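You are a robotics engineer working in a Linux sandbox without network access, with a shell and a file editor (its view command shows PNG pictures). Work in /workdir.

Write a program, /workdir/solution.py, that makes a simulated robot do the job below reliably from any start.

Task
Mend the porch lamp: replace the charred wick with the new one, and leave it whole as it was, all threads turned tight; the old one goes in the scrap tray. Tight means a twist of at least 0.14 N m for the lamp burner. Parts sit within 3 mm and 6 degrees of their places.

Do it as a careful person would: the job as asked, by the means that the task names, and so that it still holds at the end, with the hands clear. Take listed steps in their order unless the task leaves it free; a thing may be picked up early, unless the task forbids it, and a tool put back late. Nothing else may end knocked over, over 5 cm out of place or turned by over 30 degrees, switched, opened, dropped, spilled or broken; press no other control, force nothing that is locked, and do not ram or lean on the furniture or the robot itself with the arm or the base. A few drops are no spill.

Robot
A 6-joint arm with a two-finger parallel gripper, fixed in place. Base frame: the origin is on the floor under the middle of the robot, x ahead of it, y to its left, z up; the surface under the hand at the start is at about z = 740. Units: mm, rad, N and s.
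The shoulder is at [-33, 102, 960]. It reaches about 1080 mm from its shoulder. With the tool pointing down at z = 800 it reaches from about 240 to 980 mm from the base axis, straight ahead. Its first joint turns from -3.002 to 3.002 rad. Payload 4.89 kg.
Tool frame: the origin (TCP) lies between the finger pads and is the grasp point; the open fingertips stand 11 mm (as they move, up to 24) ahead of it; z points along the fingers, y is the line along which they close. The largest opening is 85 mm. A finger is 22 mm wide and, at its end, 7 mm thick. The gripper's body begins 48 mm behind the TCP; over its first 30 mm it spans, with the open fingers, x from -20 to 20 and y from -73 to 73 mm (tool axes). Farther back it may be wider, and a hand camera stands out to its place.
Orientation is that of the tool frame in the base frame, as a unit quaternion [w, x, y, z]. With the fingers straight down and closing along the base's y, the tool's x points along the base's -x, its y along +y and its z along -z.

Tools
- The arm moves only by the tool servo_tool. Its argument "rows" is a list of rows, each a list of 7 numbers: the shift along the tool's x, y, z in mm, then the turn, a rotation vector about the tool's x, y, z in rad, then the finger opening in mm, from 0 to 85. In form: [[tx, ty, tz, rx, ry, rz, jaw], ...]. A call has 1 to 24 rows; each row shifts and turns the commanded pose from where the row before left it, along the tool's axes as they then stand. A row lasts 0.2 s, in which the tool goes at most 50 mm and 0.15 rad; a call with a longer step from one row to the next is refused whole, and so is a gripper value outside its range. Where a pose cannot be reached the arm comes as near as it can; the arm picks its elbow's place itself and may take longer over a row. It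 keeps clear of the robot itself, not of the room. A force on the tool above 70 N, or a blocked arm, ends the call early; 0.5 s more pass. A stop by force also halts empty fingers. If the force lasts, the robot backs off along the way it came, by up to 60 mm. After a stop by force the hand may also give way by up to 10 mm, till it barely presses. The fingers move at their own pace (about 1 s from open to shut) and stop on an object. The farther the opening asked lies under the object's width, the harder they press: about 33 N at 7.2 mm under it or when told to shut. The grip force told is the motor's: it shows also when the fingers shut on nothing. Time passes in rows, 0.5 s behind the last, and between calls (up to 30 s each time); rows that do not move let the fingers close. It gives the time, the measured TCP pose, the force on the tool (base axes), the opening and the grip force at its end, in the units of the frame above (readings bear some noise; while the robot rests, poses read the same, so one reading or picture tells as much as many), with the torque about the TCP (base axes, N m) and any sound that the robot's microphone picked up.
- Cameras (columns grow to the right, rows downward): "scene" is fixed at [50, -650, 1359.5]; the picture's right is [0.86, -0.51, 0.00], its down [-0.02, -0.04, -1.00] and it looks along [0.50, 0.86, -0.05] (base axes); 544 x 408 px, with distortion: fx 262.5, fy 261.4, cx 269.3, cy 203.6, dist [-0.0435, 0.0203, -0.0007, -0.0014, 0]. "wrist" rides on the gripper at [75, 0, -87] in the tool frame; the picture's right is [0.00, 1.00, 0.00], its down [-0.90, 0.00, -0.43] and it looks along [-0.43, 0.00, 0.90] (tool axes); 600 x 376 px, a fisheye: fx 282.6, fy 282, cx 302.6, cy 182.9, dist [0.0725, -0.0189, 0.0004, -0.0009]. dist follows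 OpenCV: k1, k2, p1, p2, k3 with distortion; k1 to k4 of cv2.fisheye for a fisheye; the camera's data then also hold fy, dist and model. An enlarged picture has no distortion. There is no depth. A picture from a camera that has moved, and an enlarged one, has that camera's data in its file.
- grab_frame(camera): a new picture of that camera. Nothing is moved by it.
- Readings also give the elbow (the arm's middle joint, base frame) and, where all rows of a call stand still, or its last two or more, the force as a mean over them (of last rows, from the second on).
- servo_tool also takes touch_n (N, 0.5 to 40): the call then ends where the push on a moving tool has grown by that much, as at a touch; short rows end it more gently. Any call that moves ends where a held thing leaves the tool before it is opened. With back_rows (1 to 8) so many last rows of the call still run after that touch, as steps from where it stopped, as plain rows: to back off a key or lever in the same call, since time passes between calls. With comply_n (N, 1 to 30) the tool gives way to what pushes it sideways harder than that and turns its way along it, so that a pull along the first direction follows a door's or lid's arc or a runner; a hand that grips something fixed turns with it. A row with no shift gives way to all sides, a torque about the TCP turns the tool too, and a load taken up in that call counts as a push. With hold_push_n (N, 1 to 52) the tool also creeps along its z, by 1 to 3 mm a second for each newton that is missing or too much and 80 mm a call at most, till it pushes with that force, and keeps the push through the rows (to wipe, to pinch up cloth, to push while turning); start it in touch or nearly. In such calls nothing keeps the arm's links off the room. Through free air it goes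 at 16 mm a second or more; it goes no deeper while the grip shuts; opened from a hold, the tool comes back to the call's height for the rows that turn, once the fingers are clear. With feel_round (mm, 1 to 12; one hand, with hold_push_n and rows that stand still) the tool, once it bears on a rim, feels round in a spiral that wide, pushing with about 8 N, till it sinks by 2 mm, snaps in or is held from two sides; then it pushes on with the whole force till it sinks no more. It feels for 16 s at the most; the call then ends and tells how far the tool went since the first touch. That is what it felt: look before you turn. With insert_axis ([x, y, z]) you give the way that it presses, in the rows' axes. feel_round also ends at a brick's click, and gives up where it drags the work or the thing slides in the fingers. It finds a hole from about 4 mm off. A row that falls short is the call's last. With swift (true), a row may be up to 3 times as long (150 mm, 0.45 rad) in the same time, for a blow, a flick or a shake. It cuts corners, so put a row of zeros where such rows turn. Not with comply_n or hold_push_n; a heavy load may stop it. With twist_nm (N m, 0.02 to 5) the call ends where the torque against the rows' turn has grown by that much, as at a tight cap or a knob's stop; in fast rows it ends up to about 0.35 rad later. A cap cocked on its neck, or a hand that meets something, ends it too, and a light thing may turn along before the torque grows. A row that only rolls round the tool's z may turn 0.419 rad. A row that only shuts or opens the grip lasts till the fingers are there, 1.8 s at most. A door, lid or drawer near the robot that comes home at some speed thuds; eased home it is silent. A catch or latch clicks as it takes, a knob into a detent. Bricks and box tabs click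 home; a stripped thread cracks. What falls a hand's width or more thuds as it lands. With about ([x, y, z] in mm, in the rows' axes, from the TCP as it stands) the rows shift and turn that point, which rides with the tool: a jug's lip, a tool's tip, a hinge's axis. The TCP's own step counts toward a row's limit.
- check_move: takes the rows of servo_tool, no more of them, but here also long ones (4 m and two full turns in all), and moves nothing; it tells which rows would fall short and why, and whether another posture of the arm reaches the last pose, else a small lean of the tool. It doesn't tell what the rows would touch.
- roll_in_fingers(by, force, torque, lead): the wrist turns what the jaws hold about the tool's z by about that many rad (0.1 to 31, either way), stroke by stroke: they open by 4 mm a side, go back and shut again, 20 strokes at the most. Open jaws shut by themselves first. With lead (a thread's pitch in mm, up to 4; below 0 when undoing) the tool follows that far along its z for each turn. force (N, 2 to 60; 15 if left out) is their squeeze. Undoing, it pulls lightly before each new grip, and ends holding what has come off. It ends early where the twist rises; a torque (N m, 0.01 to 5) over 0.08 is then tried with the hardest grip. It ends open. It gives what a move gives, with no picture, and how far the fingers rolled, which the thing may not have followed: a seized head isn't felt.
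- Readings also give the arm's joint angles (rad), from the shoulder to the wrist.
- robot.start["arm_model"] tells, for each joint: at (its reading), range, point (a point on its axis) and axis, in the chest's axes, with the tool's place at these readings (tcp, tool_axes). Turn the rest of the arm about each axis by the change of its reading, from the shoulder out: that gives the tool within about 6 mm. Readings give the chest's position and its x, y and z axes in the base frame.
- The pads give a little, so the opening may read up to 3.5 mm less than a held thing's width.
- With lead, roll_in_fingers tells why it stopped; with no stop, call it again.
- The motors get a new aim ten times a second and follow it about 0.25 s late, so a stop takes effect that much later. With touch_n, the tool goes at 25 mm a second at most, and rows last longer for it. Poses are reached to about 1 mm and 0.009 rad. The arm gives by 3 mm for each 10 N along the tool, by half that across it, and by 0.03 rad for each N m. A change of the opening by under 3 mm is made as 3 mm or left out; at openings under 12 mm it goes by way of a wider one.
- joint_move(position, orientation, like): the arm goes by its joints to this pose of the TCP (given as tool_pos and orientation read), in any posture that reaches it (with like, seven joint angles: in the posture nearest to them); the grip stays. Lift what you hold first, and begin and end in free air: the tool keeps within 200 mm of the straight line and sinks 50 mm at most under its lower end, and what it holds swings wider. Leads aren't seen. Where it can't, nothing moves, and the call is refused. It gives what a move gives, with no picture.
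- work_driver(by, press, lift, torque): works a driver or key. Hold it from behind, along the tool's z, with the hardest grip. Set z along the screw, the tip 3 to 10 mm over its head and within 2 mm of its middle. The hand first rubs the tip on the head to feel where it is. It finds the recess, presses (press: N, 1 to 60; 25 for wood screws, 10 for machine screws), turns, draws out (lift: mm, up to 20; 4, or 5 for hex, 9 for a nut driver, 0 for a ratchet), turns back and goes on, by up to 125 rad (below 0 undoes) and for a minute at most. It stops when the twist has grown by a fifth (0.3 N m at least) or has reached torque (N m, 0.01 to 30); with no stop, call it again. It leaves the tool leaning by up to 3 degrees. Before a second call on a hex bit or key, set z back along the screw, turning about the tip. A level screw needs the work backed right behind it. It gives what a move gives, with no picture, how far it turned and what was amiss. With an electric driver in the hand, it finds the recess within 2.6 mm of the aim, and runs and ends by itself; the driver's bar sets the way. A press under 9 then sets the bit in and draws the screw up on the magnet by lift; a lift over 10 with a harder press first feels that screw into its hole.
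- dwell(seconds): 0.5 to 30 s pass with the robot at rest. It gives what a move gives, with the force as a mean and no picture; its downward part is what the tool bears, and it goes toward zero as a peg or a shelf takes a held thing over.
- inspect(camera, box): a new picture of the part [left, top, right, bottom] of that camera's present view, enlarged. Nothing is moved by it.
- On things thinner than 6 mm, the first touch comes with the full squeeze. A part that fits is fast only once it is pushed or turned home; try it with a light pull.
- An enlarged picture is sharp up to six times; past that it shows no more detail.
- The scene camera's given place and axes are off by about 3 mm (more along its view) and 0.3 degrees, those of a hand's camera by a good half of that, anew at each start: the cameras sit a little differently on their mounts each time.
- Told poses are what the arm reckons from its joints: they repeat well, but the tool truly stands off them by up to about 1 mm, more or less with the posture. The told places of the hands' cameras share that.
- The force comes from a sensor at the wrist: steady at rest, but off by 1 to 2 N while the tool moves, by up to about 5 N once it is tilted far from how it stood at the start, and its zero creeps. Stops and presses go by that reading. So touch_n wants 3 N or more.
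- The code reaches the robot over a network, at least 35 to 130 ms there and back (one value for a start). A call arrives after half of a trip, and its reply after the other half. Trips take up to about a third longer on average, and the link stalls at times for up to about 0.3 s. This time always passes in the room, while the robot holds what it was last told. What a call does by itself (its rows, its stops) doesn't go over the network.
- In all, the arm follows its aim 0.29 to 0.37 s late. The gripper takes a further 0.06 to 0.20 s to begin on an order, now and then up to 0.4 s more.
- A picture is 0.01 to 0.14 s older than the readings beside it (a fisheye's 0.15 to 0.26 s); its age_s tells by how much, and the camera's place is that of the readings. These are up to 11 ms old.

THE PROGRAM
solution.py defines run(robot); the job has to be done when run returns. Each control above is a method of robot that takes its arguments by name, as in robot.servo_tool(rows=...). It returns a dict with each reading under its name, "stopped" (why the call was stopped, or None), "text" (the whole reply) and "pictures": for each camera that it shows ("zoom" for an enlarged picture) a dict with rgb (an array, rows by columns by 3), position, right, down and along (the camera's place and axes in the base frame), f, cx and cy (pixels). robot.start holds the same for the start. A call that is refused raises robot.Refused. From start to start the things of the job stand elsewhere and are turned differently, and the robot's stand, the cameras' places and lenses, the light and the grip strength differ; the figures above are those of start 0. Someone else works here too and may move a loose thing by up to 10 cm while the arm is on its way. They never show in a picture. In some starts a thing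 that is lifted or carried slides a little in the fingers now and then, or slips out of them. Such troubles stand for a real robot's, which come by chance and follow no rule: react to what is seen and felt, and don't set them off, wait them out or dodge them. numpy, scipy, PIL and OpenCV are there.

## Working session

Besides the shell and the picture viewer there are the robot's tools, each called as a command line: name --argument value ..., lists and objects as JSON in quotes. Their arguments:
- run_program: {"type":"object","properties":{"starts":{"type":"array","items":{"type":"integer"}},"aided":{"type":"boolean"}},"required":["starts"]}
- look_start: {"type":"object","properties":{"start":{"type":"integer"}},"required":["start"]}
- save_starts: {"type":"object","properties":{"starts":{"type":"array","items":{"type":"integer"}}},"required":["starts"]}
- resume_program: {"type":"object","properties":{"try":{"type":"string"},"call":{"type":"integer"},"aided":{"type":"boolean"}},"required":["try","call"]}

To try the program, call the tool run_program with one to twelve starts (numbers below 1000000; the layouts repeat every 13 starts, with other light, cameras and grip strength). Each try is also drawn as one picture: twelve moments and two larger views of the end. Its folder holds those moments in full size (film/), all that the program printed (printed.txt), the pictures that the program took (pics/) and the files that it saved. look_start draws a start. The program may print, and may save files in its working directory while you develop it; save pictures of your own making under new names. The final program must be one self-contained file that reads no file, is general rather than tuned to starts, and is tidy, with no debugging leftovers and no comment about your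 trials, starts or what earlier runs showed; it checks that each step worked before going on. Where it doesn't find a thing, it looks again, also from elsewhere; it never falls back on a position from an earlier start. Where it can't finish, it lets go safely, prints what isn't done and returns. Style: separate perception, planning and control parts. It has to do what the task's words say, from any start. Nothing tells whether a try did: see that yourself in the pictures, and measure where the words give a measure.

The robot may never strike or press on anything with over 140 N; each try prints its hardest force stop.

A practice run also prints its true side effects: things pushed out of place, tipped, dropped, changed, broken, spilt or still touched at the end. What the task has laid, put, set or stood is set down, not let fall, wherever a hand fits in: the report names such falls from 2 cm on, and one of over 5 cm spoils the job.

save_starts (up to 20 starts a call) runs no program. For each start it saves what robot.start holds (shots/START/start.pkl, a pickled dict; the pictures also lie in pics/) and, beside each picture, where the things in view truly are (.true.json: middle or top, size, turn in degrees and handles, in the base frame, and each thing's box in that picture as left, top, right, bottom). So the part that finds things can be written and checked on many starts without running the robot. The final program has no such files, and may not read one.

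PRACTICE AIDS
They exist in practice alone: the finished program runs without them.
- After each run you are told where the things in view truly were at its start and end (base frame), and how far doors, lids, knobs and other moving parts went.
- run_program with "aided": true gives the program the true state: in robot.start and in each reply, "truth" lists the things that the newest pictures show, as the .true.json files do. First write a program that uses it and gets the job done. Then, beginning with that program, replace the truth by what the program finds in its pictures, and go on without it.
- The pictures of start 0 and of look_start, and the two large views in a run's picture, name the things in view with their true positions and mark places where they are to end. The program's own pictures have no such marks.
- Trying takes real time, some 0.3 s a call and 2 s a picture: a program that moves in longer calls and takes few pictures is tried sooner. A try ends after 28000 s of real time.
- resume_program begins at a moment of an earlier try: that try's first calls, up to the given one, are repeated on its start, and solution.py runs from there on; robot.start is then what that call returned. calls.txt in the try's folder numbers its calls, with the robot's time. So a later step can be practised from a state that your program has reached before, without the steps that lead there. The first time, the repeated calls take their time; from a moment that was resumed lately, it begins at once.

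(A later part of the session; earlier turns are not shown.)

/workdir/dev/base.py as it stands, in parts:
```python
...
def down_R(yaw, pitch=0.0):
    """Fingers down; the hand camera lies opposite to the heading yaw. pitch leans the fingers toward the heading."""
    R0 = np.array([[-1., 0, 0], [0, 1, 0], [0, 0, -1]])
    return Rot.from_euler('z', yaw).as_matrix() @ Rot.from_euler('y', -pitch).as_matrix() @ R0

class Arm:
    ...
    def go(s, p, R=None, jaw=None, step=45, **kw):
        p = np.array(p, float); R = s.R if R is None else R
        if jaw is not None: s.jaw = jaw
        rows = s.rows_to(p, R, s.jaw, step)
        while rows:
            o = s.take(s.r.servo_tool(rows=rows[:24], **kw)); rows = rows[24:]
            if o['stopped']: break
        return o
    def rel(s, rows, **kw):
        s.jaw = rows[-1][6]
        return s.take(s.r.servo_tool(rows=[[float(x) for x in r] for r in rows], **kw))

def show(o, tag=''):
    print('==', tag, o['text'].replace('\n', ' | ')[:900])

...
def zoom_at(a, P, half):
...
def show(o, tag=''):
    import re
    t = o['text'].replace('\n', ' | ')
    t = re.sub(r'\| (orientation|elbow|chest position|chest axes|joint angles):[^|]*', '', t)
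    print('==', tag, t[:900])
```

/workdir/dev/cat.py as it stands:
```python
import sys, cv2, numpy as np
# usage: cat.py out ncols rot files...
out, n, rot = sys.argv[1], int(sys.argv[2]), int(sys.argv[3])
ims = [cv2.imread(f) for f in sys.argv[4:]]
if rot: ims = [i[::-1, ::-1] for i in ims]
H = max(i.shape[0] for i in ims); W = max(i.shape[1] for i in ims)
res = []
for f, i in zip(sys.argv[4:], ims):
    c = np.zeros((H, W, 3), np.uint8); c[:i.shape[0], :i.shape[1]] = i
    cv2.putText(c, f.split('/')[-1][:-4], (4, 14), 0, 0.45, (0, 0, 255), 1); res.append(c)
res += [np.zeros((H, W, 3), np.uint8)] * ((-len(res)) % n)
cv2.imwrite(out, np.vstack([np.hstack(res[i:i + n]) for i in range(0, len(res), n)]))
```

resume_program --try "004_start0" --call 118 --aided true

```text
start 0: the program ran to its end; ended at 344 s after 69 calls; force stops 0; side effects: none; picture: runs/005_start0/film.png
truly, at the start (base frame, mm): lamp font middle [437.0, 567.0, 798.0], turned 22.0 degrees; new wick middle [407.0, 835.0, 751.0], turned 136.0 degrees; glass chimney middle [437.0, 567.0, 920.0], turned 22.0 degrees; enamel shade middle [437.0, 567.0, 916.0], turned 22.0 degrees; lamp burner middle [437.0, 567.0, 841.0], turned 22.0 degrees; scrap tray inside top [726.0, 400.0, 744.0], turned -50.0 degrees
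truly, at the end (base frame, mm): lamp font middle [437.0, 567.0, 798.0], turned 22.0 degrees; new wick middle [407.0, 835.0, 751.0], turned 136.0 degrees; flame spreader middle [351.0, 471.0, 760.0], turned 22.0 degrees; glass chimney middle [301.0, 609.0, 807.0], turned 22.0 degrees; enamel shade middle [511.0, 394.0, 764.0], turned 22.0 degrees; lamp burner middle [292.0, 524.0, 762.0], turned 30.0 degrees; charred wick middle [726.0, 401.0, 765.0], turned 22.0 degrees; scrap tray inside top [726.0, 400.0, 744.0], turned -50.0 degrees; wick board middle [329.0, 792.0, 751.0], turned -44.0 degrees; porch lamp leaflet middle [613.0, 821.0, 873.0], turned -52.0 degrees; scrap tray middle [726.0, 400.0, 752.0], turned -50.0 degrees
99.5] | wrist_force: [-0.7, -0.1, -0.3] | moment: [0.01, -0.12, 0.0] | finger_gap: 22.8 | gripper_force: 25.4 | joints allow a turn about the tool's z of: [2.967, -2.967] 
== lift time: 324.6 | tool_pos: [436.7, 566.8, 929.6] | wrist_force: [-0.8, -0.4, 0.1] | moment: [0.05, -0.12, 0.01] | finger_gap: 22.8 | gripper_force: 24.9 | joints allow a turn about the tool's z of: [2.967, -2.967] 
zoom [238, 170, 371, 304] 4.20 times; it has an f, cx and cy of its own
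       lamp font [437.0, 567.0, 798.0] 22.0 0
       new wick [407.0, 835.0, 751.0] 136.0 90
       flame spreader [351.0, 471.0, 760.0] 22.0 0
       lamp burner [292.0, 524.0, 762.0] 30.0 0
       charred wick [437.0, 567.0, 909.0] 22.0 0
       lamp font [437.0, 567.0, 798.0] 22.0 0
       new wick [407.0, 835.0, 751.0] 136.0 90
       flame spreader [351.0, 471.0, 760.0] 22.0 0
       lamp burner [292.0, 524.0, 762.0] 30.0 0
       charred wick [437.0, 567.0, 909.0] 22.0 0
== set time: 331.2 | tool_pos: [726.2, 400.6, 786.2] | wrist_force: [0.7, -0.9, -0.4] | moment: [0.13, 0.06, 0.0] | finger_gap: 22.8 | gripper_force: 24.9 | joints allow a turn about the tool's z of: [3.491, -2.443] | stopped in row 11: the force on the tool changed by as much as was asked; the commanded pose now lies on the row's line, as far along as the tool got
==  time: 332.4 | tool_pos: [726.2, 400.6, 786.2] | wrist_force: [0.2, -0.2, -0.3] | mean force: [0.48, -0.4, -0.53] | moment: [0.05, 0.01, -0.01] | finger_gap: 35.1 | gripper_force: 0.1 | joints allow a turn about the tool's z of: [3.491, -2.443] 
zoom [201, 53, 406, 258] 2.66 times; it has an f, cx and cy of its own
       lamp font [437.0, 567.0, 798.0] 22.0 0
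       new wick [407.0, 835.0, 751.0] 136.0 90
       flame spreader [351.0, 471.0, 760.0] 22.0 0
       lamp burner [292.0, 524.0, 762.0] 30.0 0
       charred wick [726.0, 401.0, 765.0] 22.0 0
zoom [253, 71, 353, 171] 5.65 times; it has an f, cx and cy of its own
       lamp font [437.0, 567.0, 798.0] 22.0 0
       new wick [407.0, 835.0, 751.0] 136.0 90
       flame spreader [351.0, 471.0, 760.0] 22.0 0
       lamp burner [292.0, 524.0, 762.0] 30.0 0
       charred wick [726.0, 401.0, 765.0] 22.0 0
zoom [243, 133, 366, 256] 4.73 times; it has an f, cx and cy of its own
       lamp font [437.0, 567.0, 798.0] 22.0 0
       new wick [407.0, 835.0, 751.0] 136.0 90
       flame spreader [351.0, 471.0, 760.0] 22.0 0
       lamp burner [292.0, 524.0, 762.0] 30.0 0
       charred wick [726.0, 401.0, 765.0] 22.0 0
```

```bash
cd /workdir; R=$(ls -d runs/* | tail -1); cat $R/printed.txt | cut -c1-530 ; P=$R/pics; python3 dev/cat.py pics/a.png 3 1 $(ls $P/*zoom.png | tail -9)
```

```text
== roll time: 147.7 | tool_pos: [436.4, 567.0, 859.4] | wrist_force: [0.4, 0.2, -0.4] | mean force: [0.38, -0.19, -0.37] | moment: [-0.04, 0.03, -0.02] | finger_gap: 71.5 | gripper_force: 0.1 | fingers rolled: -3.142 | strokes: 3
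       lamp font [437.0, 567.0, 798.0] 22.0 0
       lamp burner [437.0, 567.0, 842.0] -158.0 0
== roll time: 172.3 | tool_pos: [437.1, 567.5, 861.5] | wrist_force: [0.3, 0.1, -0.7] | mean force: [0.19, 0.06, -0.47] | moment: [-0.02, 0.03, 0.0] | finger_gap: 71.5 | gripper_force: 0.1 | fingers rolled: -3.142 | strokes: 3
       lamp font [437.0, 567.0, 798.0] 22.0 0
       lamp burner [437.0, 567.0, 844.0] 22.0 0
== roll time: 196.9 | tool_pos: [436.9, 567.4, 863.5] | wrist_force: [-1.2, -0.6, -0.5] | mean force: [-0.94, -0.51, -0.42] | moment: [0.09, -0.19, -0.01] | finger_gap: 71.3 | gripper_force: 0.0 | fingers rolled: -3.142 | strokes: 3
       lamp font [437.0, 567.0, 798.0] 22.0 0
       lamp burner [437.0, 567.0, 845.0] -157.0 0
== roll time: 221.7 | tool_pos: [437.1, 567.3, 866.0] | wrist_force: [0.5, 0.3, -0.5] | mean force: [0.35, 0.2, -0.69] | moment: [-0.04, 0.07, -0.01] | finger_gap: 71.5 | gripper_force: 0.0 | fingers rolled: -3.142 | strokes: 3
       lamp font [437.0, 567.0, 798.0] 22.0 0
       lamp burner [437.0, 567.0, 847.0] 27.0 0
== roll time: 247.5 | tool_pos: [436.7, 566.9, 867.9] | wrist_force: [-0.3, -0.1, -0.3] | mean force: [-0.4, -0.12, -0.21] | moment: [0.0, -0.07, 0.01] | finger_gap: 70.0 | gripper_force: 0.0 | fingers rolled: -3.142 | strokes: 3
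       lamp font [437.0, 567.0, 798.0] 22.0 0
       lamp burner [437.0, 567.0, 848.0] -151.0 0
== roll time: 272.5 | tool_pos: [436.7, 566.8, 870.2] | wrist_force: [-0.3, -0.4, -0.3] | mean force: [-0.2, -0.43, -0.41] | moment: [0.06, -0.05, 0.01] | finger_gap: 70.0 | gripper_force: 0.1 | fingers rolled: -3.142 | strokes: 3
       lamp font [437.0, 567.0, 798.0] 22.0 0
       lamp burner [437.0, 567.0, 850.0] 29.0 0
== roll time: 281.5 | tool_pos: [438.1, 566.6, 876.5] | wrist_force: [0.2, -0.4, -0.9] | moment: [0.03, 0.0, -0.01] | finger_gap: 46.3 | gripper_force: 32.6 | fingers rolled: -2.618 | strokes: 2 | stopped: it has come off its thread and is still held
       lamp font [437.0, 567.0, 798.0] 22.0 0
       lamp burner [437.0, 567.0, 856.0] 179.0 3
== lift time: 283.2 | tool_pos: [438.0, 566.8, 881.7] | wrist_force: [-0.7, 0.5, -0.9] | moment: [-0.07, -0.13, -0.01] | finger_gap: 46.3 | gripper_force: 32.7 | joints allow a turn about the tool's z of: [5.585, -0.349] 
== lift time: 284.8 | tool_pos: [438.1, 566.8, 891.8] | wrist_force: [0.0, 0.5, -1.0] | moment: [-0.09, -0.04, -0.02] | finger_gap: 46.3 | gripper_force: 32.6 | joints allow a turn about the tool's z of: [5.585, -0.349] 
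== lift time: 286.4 | tool_pos: [437.8, 566.7, 941.7] | wrist_force: [-0.1, 0.1, -1.4] | moment: [-0.01, -0.05, -0.02] | finger_gap: 46.3 | gripper_force: 32.6 | joints allow a turn about the tool's z of: [5.585, -0.349] 
       lamp font [437.0, 567.0, 798.0] 22.0 0
       new wick [407.0, 835.0, 751.0] 136.0 90
       flame spreader [351.0, 471.0, 760.0] 22.0 0
       lamp burner [437.0, 567.0, 922.0] 179.0 3
       charred wick [437.0, 567.0, 839.0] 22.0 0
zoom [207, 160, 403, 356] 2.64 times; it has an f, cx and cy of its own
       lamp font [437.0, 567.0, 798.0] 22.0 0
       new wick [407.0, 835.0, 751.0] 136.0 90
       flame spreader [351.0, 471.0, 760.0] 22.0 0
       lamp burner [439.0, 567.0, 942.0] 30.0 1
       charred wick [437.0, 567.0, 839.0] 22.0 0
== set time: 296.2 | tool_pos: [291.4, 524.1, 782.9] | wrist_force: [-0.6, 0.0, 0.3] | moment: [-0.04, -0.11, 0.0] | finger_gap: 46.3 | gripper_force: 33.0 | joints allow a turn about the tool's z of: [2.967, -3.142] | stopped in row 9: the force on the tool changed by as much as was asked; the commanded pose now lies on the row's line, as far along as the tool got
==  time: 297.6 | tool_pos: [291.4, 524.1, 782.9] | wrist_force: [-0.3, 0.1, 0.2] | mean force: [-0.46, 0.49, 0.04] | moment: [-0.01, -0.07, -0.01] | finger_gap: 60.1 | gripper_force: 0.0 | joints allow a turn about the tool's z of: [2.967, -3.142] 
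zoom [236, 123, 372, 259] 4.26 times; it has an f, cx and cy of its own
       lamp font [437.0, 567.0, 798.0] 22.0 0
       new wick [407.0, 835.0, 751.0] 136.0 90
       flame spreader [351.0, 471.0, 760.0] 22.0 0
       lamp burner [292.0, 524.0, 762.0] 30.0 0
zoom [255, 71, 355, 170] 5.70 times; it has an f, cx and cy of its own
       lamp font [437.0, 567.0, 798.0] 22.0 0
       new wick [407.0, 835.0, 751.0] 136.0 90
       flame spreader [351.0, 471.0, 760.0] 22.0 0
       lamp burner [292.0, 524.0, 762.0] 30.0 0
       charred wick [437.0, 567.0, 839.0] 22.0 0
zoom [243, 133, 366, 256] 4.73 times; it has an f, cx and cy of its own
       lamp font [437.0, 567.0, 798.0] 22.0 0
       new wick [407.0, 835.0, 751.0] 136.0 90
       flame spreader [351.0, 471.0, 760.0] 22.0 0
       lamp burner [292.0, 524.0, 762.0] 30.0 0
       charred wick [437.0, 567.0, 839.0] 22.0 0
== down time: 311.7 | tool_pos: [436.7, 567.0, 859.8] | wrist_force: [-0.8, 0.1, -0.1] | moment: [-0.01, -0.14, 0.01] | finger_gap: 40.0 | gripper_force: 0.1 | joints allow a turn about the tool's z of: [2.967, -2.967] 
== 25 time: 312.9 | tool_pos: [436.7, 567.0, 859.8] | wrist_force: [-1.3, 0.1, -0.4] | mean force: [-1.09, -0.02, -0.24] | moment: [0.0, -0.2, 0.01] | finger_gap: 24.8 | gripper_force: 0.1 | joints allow a turn about the tool's z of: [2.967, -2.967] 
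== 22 time: 314.4 | tool_pos: [436.7, 567.0, 859.8] | wrist_force: [-1.2, -0.2, 0.1] | mean force: [-1.09, -0.06, -0.22] | moment: [0.04, -0.21, 0.02] | finger_gap: 22.8 | gripper_force: 2.5 | joints allow a turn about the tool's z of: [2.967, -2.967] 
== 19 time: 315.6 | tool_pos: [436.7, 567.0, 859.9] | wrist_force: [-1.2, -0.4, -0.1] | mean force: [-1.13, -0.06, -0.16] | moment: [0.07, -0.21, 0.02] | finger_gap: 22.8 | gripper_force: 14.7 | joints allow a turn about the tool's z of: [2.967, -2.967] 
== 16 time: 316.6 | tool_pos: [436.7, 567.0, 859.9] | wrist_force: [-1.1, 0.0, -0.4] | mean force: [-1.12, -0.06, -0.2] | moment: [0.0, -0.18, 0.01] | finger_gap: 22.8 | gripper_force: 25.1 | joints allow a turn about the tool's z of: [2.967, -2.967] 
== lift time: 317.6 | tool_pos: [437.5, 566.2, 863.4] | wrist_force: [0.1, 0.6, 0.0] | moment: [-0.08, 0.02, -0.01] | finger_gap: 22.8 | gripper_force: 25.4 | joints allow a turn about the tool's z of: [2.967, -2.967] 
== lift time: 318.7 | tool_pos: [437.2, 567.8, 866.5] | wrist_force: [-0.2, -0.2, -0.5] | moment: [0.01, -0.04, -0.01] | finger_gap: 22.8 | gripper_force: 25.4 | joints allow a turn about the tool's z of: [2.967, -2.967] 
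== lift time: 320.3 | tool_pos: [436.3, 566.8, 875.0] | wrist_force: [-0.1, -0.2, 0.2] | moment: [0.01, -0.07, -0.02] | finger_gap: 22.8 | gripper_force: 25.6 | joints allow a turn about the tool's z of: [2.967, -2.967] 
== lift time: 323.5 | tool_pos: [436.9, 566.9, 899.5] | wrist_force: [-0.7, -0.1, -0.3] | moment: [0.01, -0.12, 0.0] | finger_gap: 22.8 | gripper_force: 25.4 | joints allow a turn about the tool's z of: [2.967, -2.967] 
== lift time: 324.6 | tool_pos: [436.7, 566.8, 929.6] | wrist_force: [-0.8, -0.4, 0.1] | moment: [0.05, -0.12, 0.01] | finger_gap: 22.8 | gripper_force: 24.9 | joints allow a turn about the tool's z of: [2.967, -2.967] 
zoom [238, 170, 371, 304] 4.20 times; it has an f, cx and cy of its own
       lamp font [437.0, 567.0, 798.0] 22.0 0
       new wick [407.0, 835.0, 751.0] 136.0 90
       flame spreader [351.0, 471.0, 760.0] 22.0 0
       lamp burner [292.0, 524.0, 762.0] 30.0 0
       charred wick [437.0, 567.0, 909.0] 22.0 0
       lamp font [437.0, 567.0, 798.0] 22.0 0
       new wick [407.0, 835.0, 751.0] 136.0 90
       flame spreader [351.0, 471.0, 760.0] 22.0 0
       lamp burner [292.0, 524.0, 762.0] 30.0 0
       charred wick [437.0, 567.0, 909.0] 22.0 0
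== set time: 331.2 | tool_pos: [726.2, 400.6, 786.2] | wrist_force: [0.7, -0.9, -0.4] | moment: [0.13, 0.06, 0.0] | finger_gap: 22.8 | gripper_force: 24.9 | joints allow a turn about the tool's z of: [3.491, -2.443] | stopped in row 11: the force on the tool changed by as much as was asked; the commanded pose now lies on the row's line, as far along as the tool got
==  time: 332.4 | tool_pos: [726.2, 400.6, 786.2] | wrist_force: [0.2, -0.2, -0.3] | mean force: [0.48, -0.4, -0.53] | moment: [0.05, 0.01, -0.01] | finger_gap: 35.1 | gripper_force: 0.1 | joints allow a turn about the tool's z of: [3.491, -2.443] 
zoom [201, 53, 406, 258] 2.66 times; it has an f, cx and cy of its own
       lamp font [437.0, 567.0, 798.0] 22.0 0
       new wick [407.0, 835.0, 751.0] 136.0 90
       flame spreader [351.0, 471.0, 760.0] 22.0 0
       lamp burner [292.0, 524.0, 762.0] 30.0 0
       charred wick [726.0, 401.0, 765.0] 22.0 0
zoom [253, 71, 353, 171] 5.65 times; it has an f, cx and cy of its own
       lamp font [437.0, 567.0, 798.0] 22.0 0
       new wick [407.0, 835.0, 751.0] 136.0 90
       flame spreader [351.0, 471.0, 760.0] 22.0 0
       lamp burner [292.0, 524.0, 762.0] 30.0 0
       charred wick [726.0, 401.0, 765.0] 22.0 0
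zoom [243, 133, 366, 256] 4.73 times; it has an f, cx and cy of its own
       lamp font [437.0, 567.0, 798.0] 22.0 0
       new wick [407.0, 835.0, 751.0] 136.0 90
       flame spreader [351.0, 471.0, 760.0] 22.0 0
       lamp burner [292.0, 524.0, 762.0] 30.0 0
       charred wick [726.0, 401.0, 765.0] 22.0 0
```

View /workdir/pics/a.png

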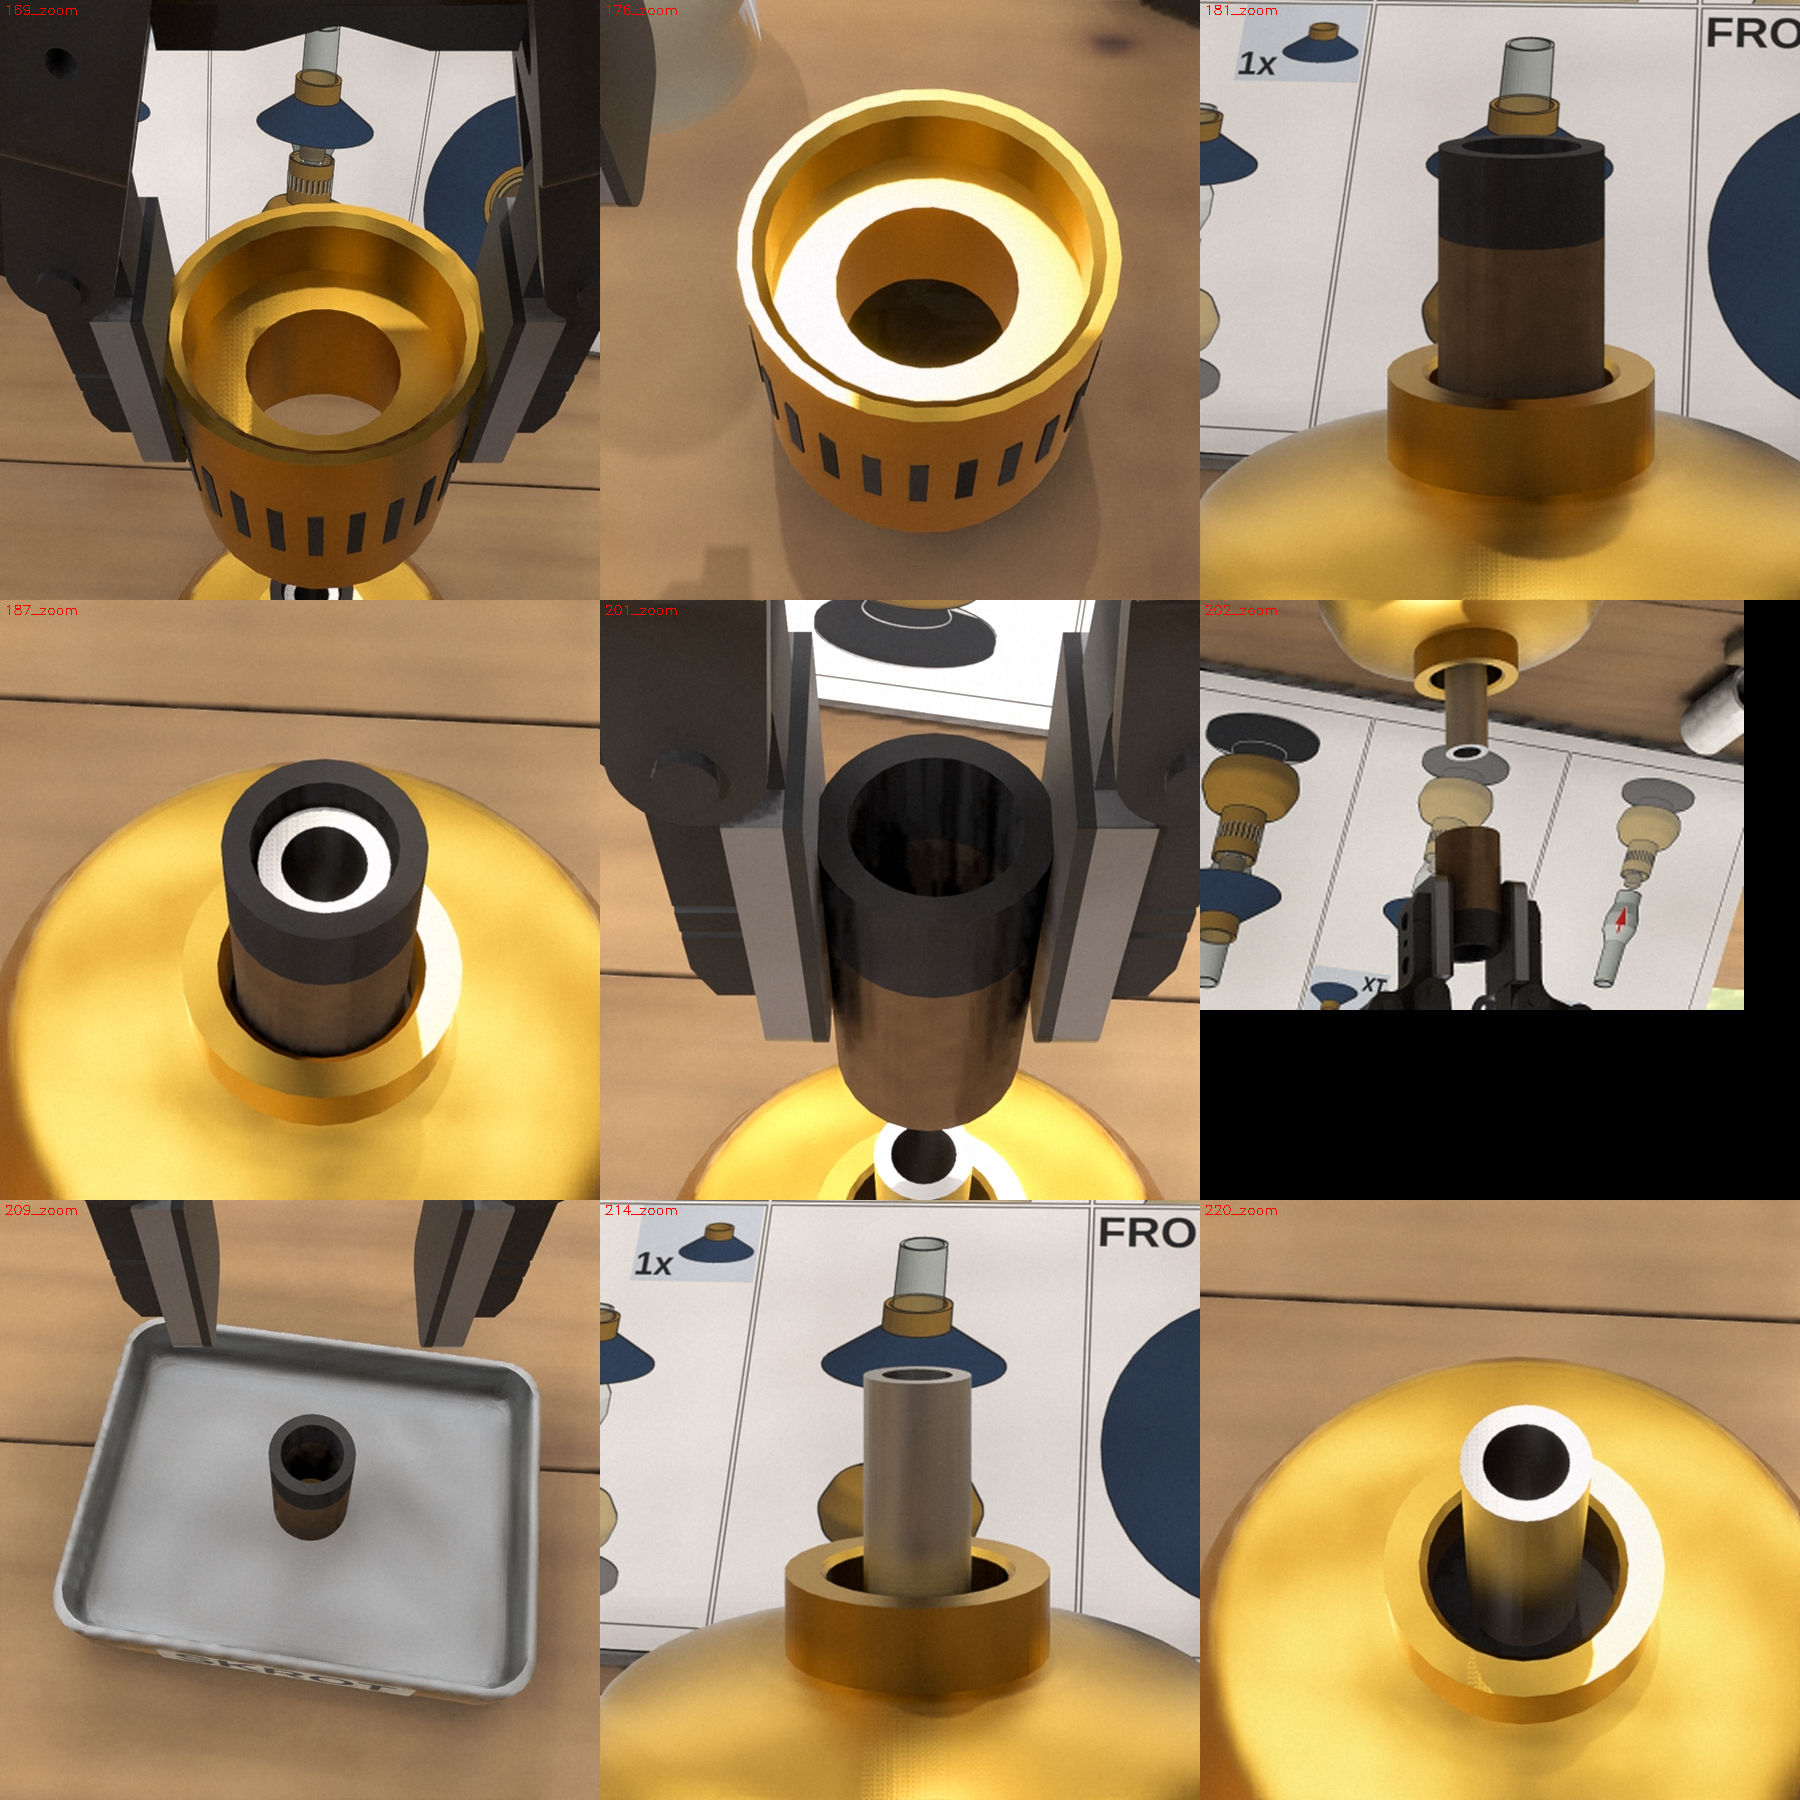

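```bash
cd /workdir; tail -1 runs/005_start0/calls.txt; cat dev/base.py > solution.py; cat >> solution.py <<'EOF'

def run(robot):
    a = Arm(robot)
    L = np.array([437., 567, 0])
    yaw = np.radians(48)
    h = np.array([np.cos(yaw), np.sin(yaw), 0]); l = np.array([-h[1], h[0], 0]); Z = np.array([0, 0, 1.])
    R = down_R(yaw)
    a.go(L + 1000 * Z, R)
    p0 = a.p.copy(); c = np.zeros(3)
    def step(d, n=1, still=0, **kw):
        nonlocal c
        d = np.array(d, float)
        a.rel([list(d / n) + [0, 0, 0, 85]] * n + [[0] * 6 + [85]] * still, **kw); c = c + d
        m = R.T @ (a.p - p0)
        print('step', d, n, still, kw, 'cmd', c.round(2), 'err', (m - c).round(2), 'rot', (Rot.from_matrix(R.T @ a.R).as_rotvec() * 1000).round(0), 't', a.o['time'])
    step([0, 0, 0]); step([0, 0, 0])
    for i in range(2): step([0, 0, 30])
    step([0, 0, 0], 3)
    for i in range(3): step([0, 0, 3])
    for i in range(3): step([0, 0, -3])
    for i in range(3): step([0, 0, 10], 5)
    for ax in (0, 1):
        for s in (1, -1):
            for i in range(5):
                d = np.zeros(3); d[ax] = 0.25 * s; step(d)
    for i in range(3): step([0, 0, 4], 4, touch_n=3)
    step([0, 0, -60], 2); step([0, 0, 30], 2); step([0, 0, 20], 20)
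    step([40, 0, 0], 1); step([-40, 0, 0], 1); step([0, 0, 0], 5);  step([0, 40, 0], 1); step([0, -40, 0], 1); step([0, 0, 5], 5)
    W = np.array([407., 835, 751])
    a.go(L + 1050 * Z, R)
    a.go(W + 300 * Z - 30 * h, R)
    a.go(W + 90 * Z - 30 * h, R); zoom_at(a, W, 30)
    a.go(W + 60 * Z - 40 * h, R); zoom_at(a, W, 30)
    a.go(W + 50 * Z, R, 45); zoom_at(a, W, 30)
    R2 = down_R(np.radians(46))
    show(a.go(W + 15 * Z, R2, touch_n=4)); show(a.rel([[0] * 6 + [16]]))
    a.go(W + 50 * Z, R2); zoom_at(a, W + 35 * Z, 30)
    a.go(W + 150 * Z, R2)
    P = np.array([200., 640, 751])
    a.go(P + 150 * Z, R2)
    a.go(P + 30 * Z, R2); show(a.go(P + 10 * Z, R2, step=2, touch_n=3)); a.rel([[0] * 6 + [45]])
    a.go(P + 80 * Z, R2, 85)
    for y in (46, -44, -120):
        Ry = down_R(np.radians(y)); hh = -Ry[:, 0]
        a.go(P + 60 * Z - 40 * hh, Ry); zoom_at(a, P, 30)
EOF
```

```text
187 343.6 s inspect
```

resume_program --try "005_start0" --call 187 --aided true

```text
start 0: the program ran to its end; ended at 423 s after 78 calls; force stops 0; side effects: none; picture: runs/006_start0/film.png
truly, at the start (base frame, mm): lamp font middle [437.0, 567.0, 798.0], turned 22.0 degrees; new wick middle [407.0, 835.0, 751.0], turned 136.0 degrees; glass chimney middle [437.0, 567.0, 920.0], turned 22.0 degrees; enamel shade middle [437.0, 567.0, 916.0], turned 22.0 degrees; lamp burner middle [437.0, 567.0, 841.0], turned 22.0 degrees; scrap tray inside top [726.0, 400.0, 744.0], turned -50.0 degrees
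truly, at the end (base frame, mm): lamp font middle [437.0, 567.0, 798.0], turned 22.0 degrees; new wick middle [200.0, 640.0, 751.0], turned 136.0 degrees; flame spreader middle [351.0, 471.0, 760.0], turned 22.0 degrees; glass chimney middle [301.0, 609.0, 807.0], turned 22.0 degrees; enamel shade middle [511.0, 394.0, 764.0], turned 22.0 degrees; lamp burner middle [292.0, 524.0, 762.0], turned 30.0 degrees; charred wick middle [726.0, 401.0, 765.0], turned 22.0 degrees; scrap tray inside top [726.0, 400.0, 744.0], turned -50.0 degrees; wick board middle [329.0, 792.0, 751.0], turned -44.0 degrees; porch lamp leaflet middle [613.0, 821.0, 873.0], turned -52.0 degrees
 burner [292.0, 524.0, 762.0] 30.0 0
zoom [260, 200, 350, 290] 6.29 times; it has an f, cx and cy of its own
       lamp font [437.0, 567.0, 798.0] 22.0 0
       new wick [407.0, 835.0, 751.0] 136.0 90
       flame spreader [351.0, 471.0, 760.0] 22.0 0
       lamp burner [292.0, 524.0, 762.0] 30.0 0
zoom [249, 144, 358, 253] 5.36 times; it has an f, cx and cy of its own
       lamp font [437.0, 567.0, 798.0] 22.0 0
       new wick [407.0, 835.0, 751.0] 136.0 90
       flame spreader [351.0, 471.0, 760.0] 22.0 0
       lamp burner [292.0, 524.0, 762.0] 30.0 0
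==  time: 403.1 | tool_pos: [406.5, 834.8, 765.8] | wrist_force: [-0.4, 0.3, -0.1] | moment: [-0.07, -0.08, 0.0] | finger_gap: 45.2 | gripper_force: 0.1 | joints allow a turn about the tool's z of: [2.793, -3.142] 
==  time: 404.9 | tool_pos: [406.5, 834.8, 765.8] | wrist_force: [-0.5, 0.2, -0.1] | mean force: [-0.37, 0.27, 0.06] | moment: [-0.05, -0.08, 0.0] | finger_gap: 21.1 | gripper_force: 19.0 | joints allow a turn about the tool's z of: [2.793, -3.142] 
zoom [240, 169, 373, 302] 4.23 times; it has an f, cx and cy of its own
       lamp font [437.0, 567.0, 798.0] 22.0 0
       new wick [408.0, 835.0, 786.0] 136.0 90
       flame spreader [351.0, 471.0, 760.0] 22.0 0
       lamp burner [292.0, 524.0, 762.0] 30.0 0
==  time: 413.4 | tool_pos: [200.5, 640.2, 765.9] | wrist_force: [0.2, 0.5, 0.0] | moment: [-0.07, 0.01, 0.01] | finger_gap: 21.1 | gripper_force: 19.8 | joints allow a turn about the tool's z of: [2.618, -3.316] | stopped in row 10: the force on the tool changed by as much as was asked; the commanded pose now lies on the row's line, as far along as the tool got
zoom [258, 200, 349, 290] 6.29 times; it has an f, cx and cy of its own
       lamp font [437.0, 567.0, 798.0] 22.0 0
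       new wick [200.0, 640.0, 751.0] 136.0 90
       flame spreader [351.0, 471.0, 760.0] 22.0 0
       lamp burner [292.0, 524.0, 762.0] 30.0 0
       charred wick [726.0, 401.0, 765.0] 22.0 0
zoom [258, 197, 349, 288] 6.25 times; it has an f, cx and cy of its own
       lamp font [437.0, 567.0, 798.0] 22.0 0
       new wick [200.0, 640.0, 751.0] 136.0 90
       flame spreader [351.0, 471.0, 760.0] 22.0 0
       lamp burner [292.0, 524.0, 762.0] 30.0 0
zoom [250, 193, 342, 285] 6.19 times; it has an f, cx and cy of its own
       lamp font [437.0, 567.0, 798.0] 22.0 0
       new wick [200.0, 640.0, 751.0] 136.0 90
       flame spreader [351.0, 471.0, 760.0] 22.0 0
       lamp burner [292.0, 524.0, 762.0] 30.0 0
```

```bash
cd /workdir; R=$(ls -d runs/* | tail -1); cat $R/printed.txt | grep -v '^       [lfc]' | cut -c1-330 ; P=$R/pics; python3 dev/cat.py pics/a.png 4 1 $(ls $P/*zoom.png | tail -7)
```

```text
step [0. 0. 0.] 1 0 {} cmd [0. 0. 0.] err [-0.28 -0.01  0.2 ] rot [ 0.  0. -3.] t 345.6
step [0. 0. 0.] 1 0 {} cmd [0. 0. 0.] err [-0.28 -0.01  0.2 ] rot [ 0.  0. -3.] t 346.5
step [ 0.  0. 30.] 1 0 {} cmd [ 0.  0. 30.] err [-0.48 -0.24 -0.5 ] rot [ 0.  0. -3.] t 347.3
step [ 0.  0. 30.] 1 0 {} cmd [ 0.  0. 60.] err [-0.83 -0.33  0.1 ] rot [ 0.  0. -3.] t 348.1
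step [0. 0. 0.] 3 0 {} cmd [ 0.  0. 60.] err [-0.69 -0.32 -0.2 ] rot [ 0.  0. -3.] t 349.4
step [0. 0. 3.] 1 0 {} cmd [ 0.  0. 63.] err [-0.48 -0.24  0.2 ] rot [ 0.  0. -3.] t 350.2
step [0. 0. 3.] 1 0 {} cmd [ 0.  0. 66.] err [-0.56 -0.03  0.1 ] rot [ 0.  0. -3.] t 351.0
step [0. 0. 3.] 1 0 {} cmd [ 0.  0. 69.] err [-0.7  -0.18  0.2 ] rot [ 0.  0. -3.] t 351.9
step [ 0.  0. -3.] 1 0 {} cmd [ 0.  0. 66.] err [-0.5   0.04  0.1 ] rot [ 0.  0. -3.] t 352.7
step [ 0.  0. -3.] 1 0 {} cmd [ 0.  0. 63.] err [-0.71 -0.04  0.1 ] rot [ 0.  0. -3.] t 353.5
step [ 0.  0. -3.] 1 0 {} cmd [ 0.  0. 60.] err [-0.71 -0.04  0.1 ] rot [ 0.  0. -3.] t 354.4
step [ 0.  0. 10.] 5 0 {} cmd [ 0.  0. 70.] err [-0.07  0.07  0.1 ] rot [ 0.  0. -3.] t 356.0
step [ 0.  0. 10.] 5 0 {} cmd [ 0.  0. 80.] err [-0.36  0.19 -0.4 ] rot [ 0.  0. -3.] t 357.6
step [ 0.  0. 10.] 5 0 {} cmd [ 0.  0. 90.] err [-0.36  0.05 -0.  ] rot [ 0.  0. -3.] t 359.2
step [0.25 0.   0.  ] 1 0 {} cmd [ 0.25  0.   90.  ] err [-0.61  0.05 -0.  ] rot [ 0.  0. -3.] t 360.1
step [0.25 0.   0.  ] 1 0 {} cmd [ 0.5  0.  90. ] err [ 0.14 -0.04 -0.1 ] rot [ 0.  0. -3.] t 360.9
step [0.25 0.   0.  ] 1 0 {} cmd [ 0.75  0.   90.  ] err [-0.19  0.03 -0.  ] rot [ 0.  0. -3.] t 361.7
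step [0.25 0.   0.  ] 1 0 {} cmd [ 1.  0. 90.] err [-0.44  0.03 -0.  ] rot [ 0.  0. -3.] t 362.6
step [0.25 0.   0.  ] 1 0 {} cmd [ 1.25  0.   90.  ] err [-0.69  0.03 -0.1 ] rot [ 0.  0. -3.] t 363.4
step [-0.25  0.    0.  ] 1 0 {} cmd [ 1.  0. 90.] err [-0.44  0.03 -0.1 ] rot [ 0.  0. -3.] t 364.2
step [-0.25  0.    0.  ] 1 0 {} cmd [ 0.75  0.   90.  ] err [-0.19  0.03 -0.  ] rot [ 0.  0. -3.] t 365.1
step [-0.25  0.    0.  ] 1 0 {} cmd [ 0.5  0.  90. ] err [ 0.06  0.03 -0.  ] rot [ 0.  0. -3.] t 365.9
step [-0.25  0.    0.  ] 1 0 {} cmd [ 0.25  0.   90.  ] err [ 0.31  0.03 -0.1 ] rot [ 0.  0. -3.] t 366.7
step [-0.25  0.    0.  ] 1 0 {} cmd [ 0.  0. 90.] err [-0.65  0.18 -0.1 ] rot [ 0.  0. -3.] t 367.5
step [0.   0.25 0.  ] 1 0 {} cmd [ 0.    0.25 90.  ] err [-0.57 -0.14 -0.1 ] rot [ 0.  0. -3.] t 368.4
step [0.   0.25 0.  ] 1 0 {} cmd [ 0.   0.5 90. ] err [-0.57 -0.39 -0.1 ] rot [ 0.  0. -3.] t 369.2
step [0.   0.25 0.  ] 1 0 {} cmd [ 0.    0.75 90.  ] err [-0.57 -0.64 -0.1 ] rot [ 0.  0. -3.] t 370.0
step [0.   0.25 0.  ] 1 0 {} cmd [ 0.  1. 90.] err [-0.29  0.47  0.1 ] rot [ 0.  0. -3.] t 370.9
step [0.   0.25 0.  ] 1 0 {} cmd [ 0.    1.25 90.  ] err [-0.36  0.15  0.1 ] rot [ 0.  0. -3.] t 371.7
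step [ 0.   -0.25  0.  ] 1 0 {} cmd [ 0.  1. 90.] err [-0.36  0.4   0.1 ] rot [ 0.  0. -3.] t 372.5
step [ 0.   -0.25  0.  ] 1 0 {} cmd [ 0.    0.75 90.  ] err [-0.36  0.65  0.1 ] rot [ 0.  0. -3.] t 373.4
step [ 0.   -0.25  0.  ] 1 0 {} cmd [ 0.   0.5 90. ] err [-0.36 -0.31 -0.1 ] rot [ 0.  0. -3.] t 374.2
step [ 0.   -0.25  0.  ] 1 0 {} cmd [ 0.    0.25 90.  ] err [-0.44  0.01 -0.1 ] rot [ 0.  0. -3.] t 375.0
step [ 0.   -0.25  0.  ] 1 0 {} cmd [ 0.  0. 90.] err [-0.44  0.26 -0.1 ] rot [ 0.  0. -3.] t 375.8
step [0. 0. 4.] 4 0 {'touch_n': 3} cmd [ 0.  0. 94.] err [-0.36  0.19  0.3 ] rot [ 0.  0. -3.] t 377.3
step [0. 0. 4.] 4 0 {'touch_n': 3} cmd [ 0.  0. 98.] err [-0.22  0.2  -0.6 ] rot [ 0.  0. -3.] t 378.7
step [0. 0. 4.] 4 0 {'touch_n': 3} cmd [  0.   0. 102.] err [-0.5   0.04 -0.2 ] rot [ 0.  0. -3.] t 380.1
step [  0.   0. -60.] 2 0 {} cmd [ 0.  0. 42.] err [0.2  0.22 0.1 ] rot [ 0.  0. -3.] t 381.1
step [ 0.  0. 30.] 2 0 {} cmd [ 0.  0. 72.] err [-0.37  0.33 -0.1 ] rot [ 0.  0. -3.] t 382.2
step [ 0.  0. 20.] 20 0 {} cmd [ 0.  0. 92.] err [-0.26 -0.44  0.1 ] rot [ 0.  0. -3.] t 386.8
step [40.  0.  0.] 1 0 {} cmd [40.  0. 92.] err [-0.14  0.18 -0.2 ] rot [-1. -3. -3.] t 387.6
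step [-40.   0.   0.] 1 0 {} cmd [ 0.  0. 92.] err [-0.3   0.41  0.2 ] rot [ 0.  4. -3.] t 388.5
step [0. 0. 0.] 5 0 {} cmd [ 0.  0. 92.] err [-0.01  0.28 -0.1 ] rot [ 0.  0. -1.] t 390.1
step [ 0. 40.  0.] 1 0 {} cmd [ 0. 40. 92.] err [-0.19  0.14 -0.4 ] rot [ 2.  1. -1.] t 390.9
step [  0. -40.   0.] 1 0 {} cmd [ 0.  0. 92.] err [-0.09  0.35 -0.1 ] rot [-4.  0. -3.] t 391.8
step [0. 0. 5.] 5 0 {} cmd [ 0.  0. 97.] err [ 0.19  0.51 -0.7 ] rot [ 0.  0. -1.] t 393.4
zoom [262, 168, 344, 250] 7.17 times; it has an f, cx and cy of its own
       new wick [407.0, 835.0, 751.0] 136.0 90
zoom [260, 200, 350, 290] 6.29 times; it has an f, cx and cy of its own
       new wick [407.0, 835.0, 751.0] 136.0 90
zoom [249, 144, 358, 253] 5.36 times; it has an f, cx and cy of its own
       new wick [407.0, 835.0, 751.0] 136.0 90
==  time: 403.1 | tool_pos: [406.5, 834.8, 765.8] | wrist_force: [-0.4, 0.3, -0.1] | moment: [-0.07, -0.08, 0.0] | finger_gap: 45.2 | gripper_force: 0.1 | joints allow a turn about the tool's z of: [2.793, -3.142] 
==  time: 404.9 | tool_pos: [406.5, 834.8, 765.8] | wrist_force: [-0.5, 0.2, -0.1] | mean force: [-0.37, 0.27, 0.06] | moment: [-0.05, -0.08, 0.0] | finger_gap: 21.1 | gripper_force: 19.0 | joints allow a turn about the tool's z of: [2.793, -3.142] 
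zoom [240, 169, 373, 302] 4.23 times; it has an f, cx and cy of its own
       new wick [408.0, 835.0, 786.0] 136.0 90
==  time: 413.4 | tool_pos: [200.5, 640.2, 765.9] | wrist_force: [0.2, 0.5, 0.0] | moment: [-0.07, 0.01, 0.01] | finger_gap: 21.1 | gripper_force: 19.8 | joints allow a turn about the tool's z of: [2.618, -3.316] | stopped in row 10: the force on the tool changed by as much as was asked; the commanded pose now lies on the row's 
zoom [258, 200, 349, 290] 6.29 times; it has an f, cx and cy of its own
       new wick [200.0, 640.0, 751.0] 136.0 90
zoom [258, 197, 349, 288] 6.25 times; it has an f, cx and cy of its own
       new wick [200.0, 640.0, 751.0] 136.0 90
zoom [250, 193, 342, 285] 6.19 times; it has an f, cx and cy of its own
       new wick [200.0, 640.0, 751.0] 136.0 90
```

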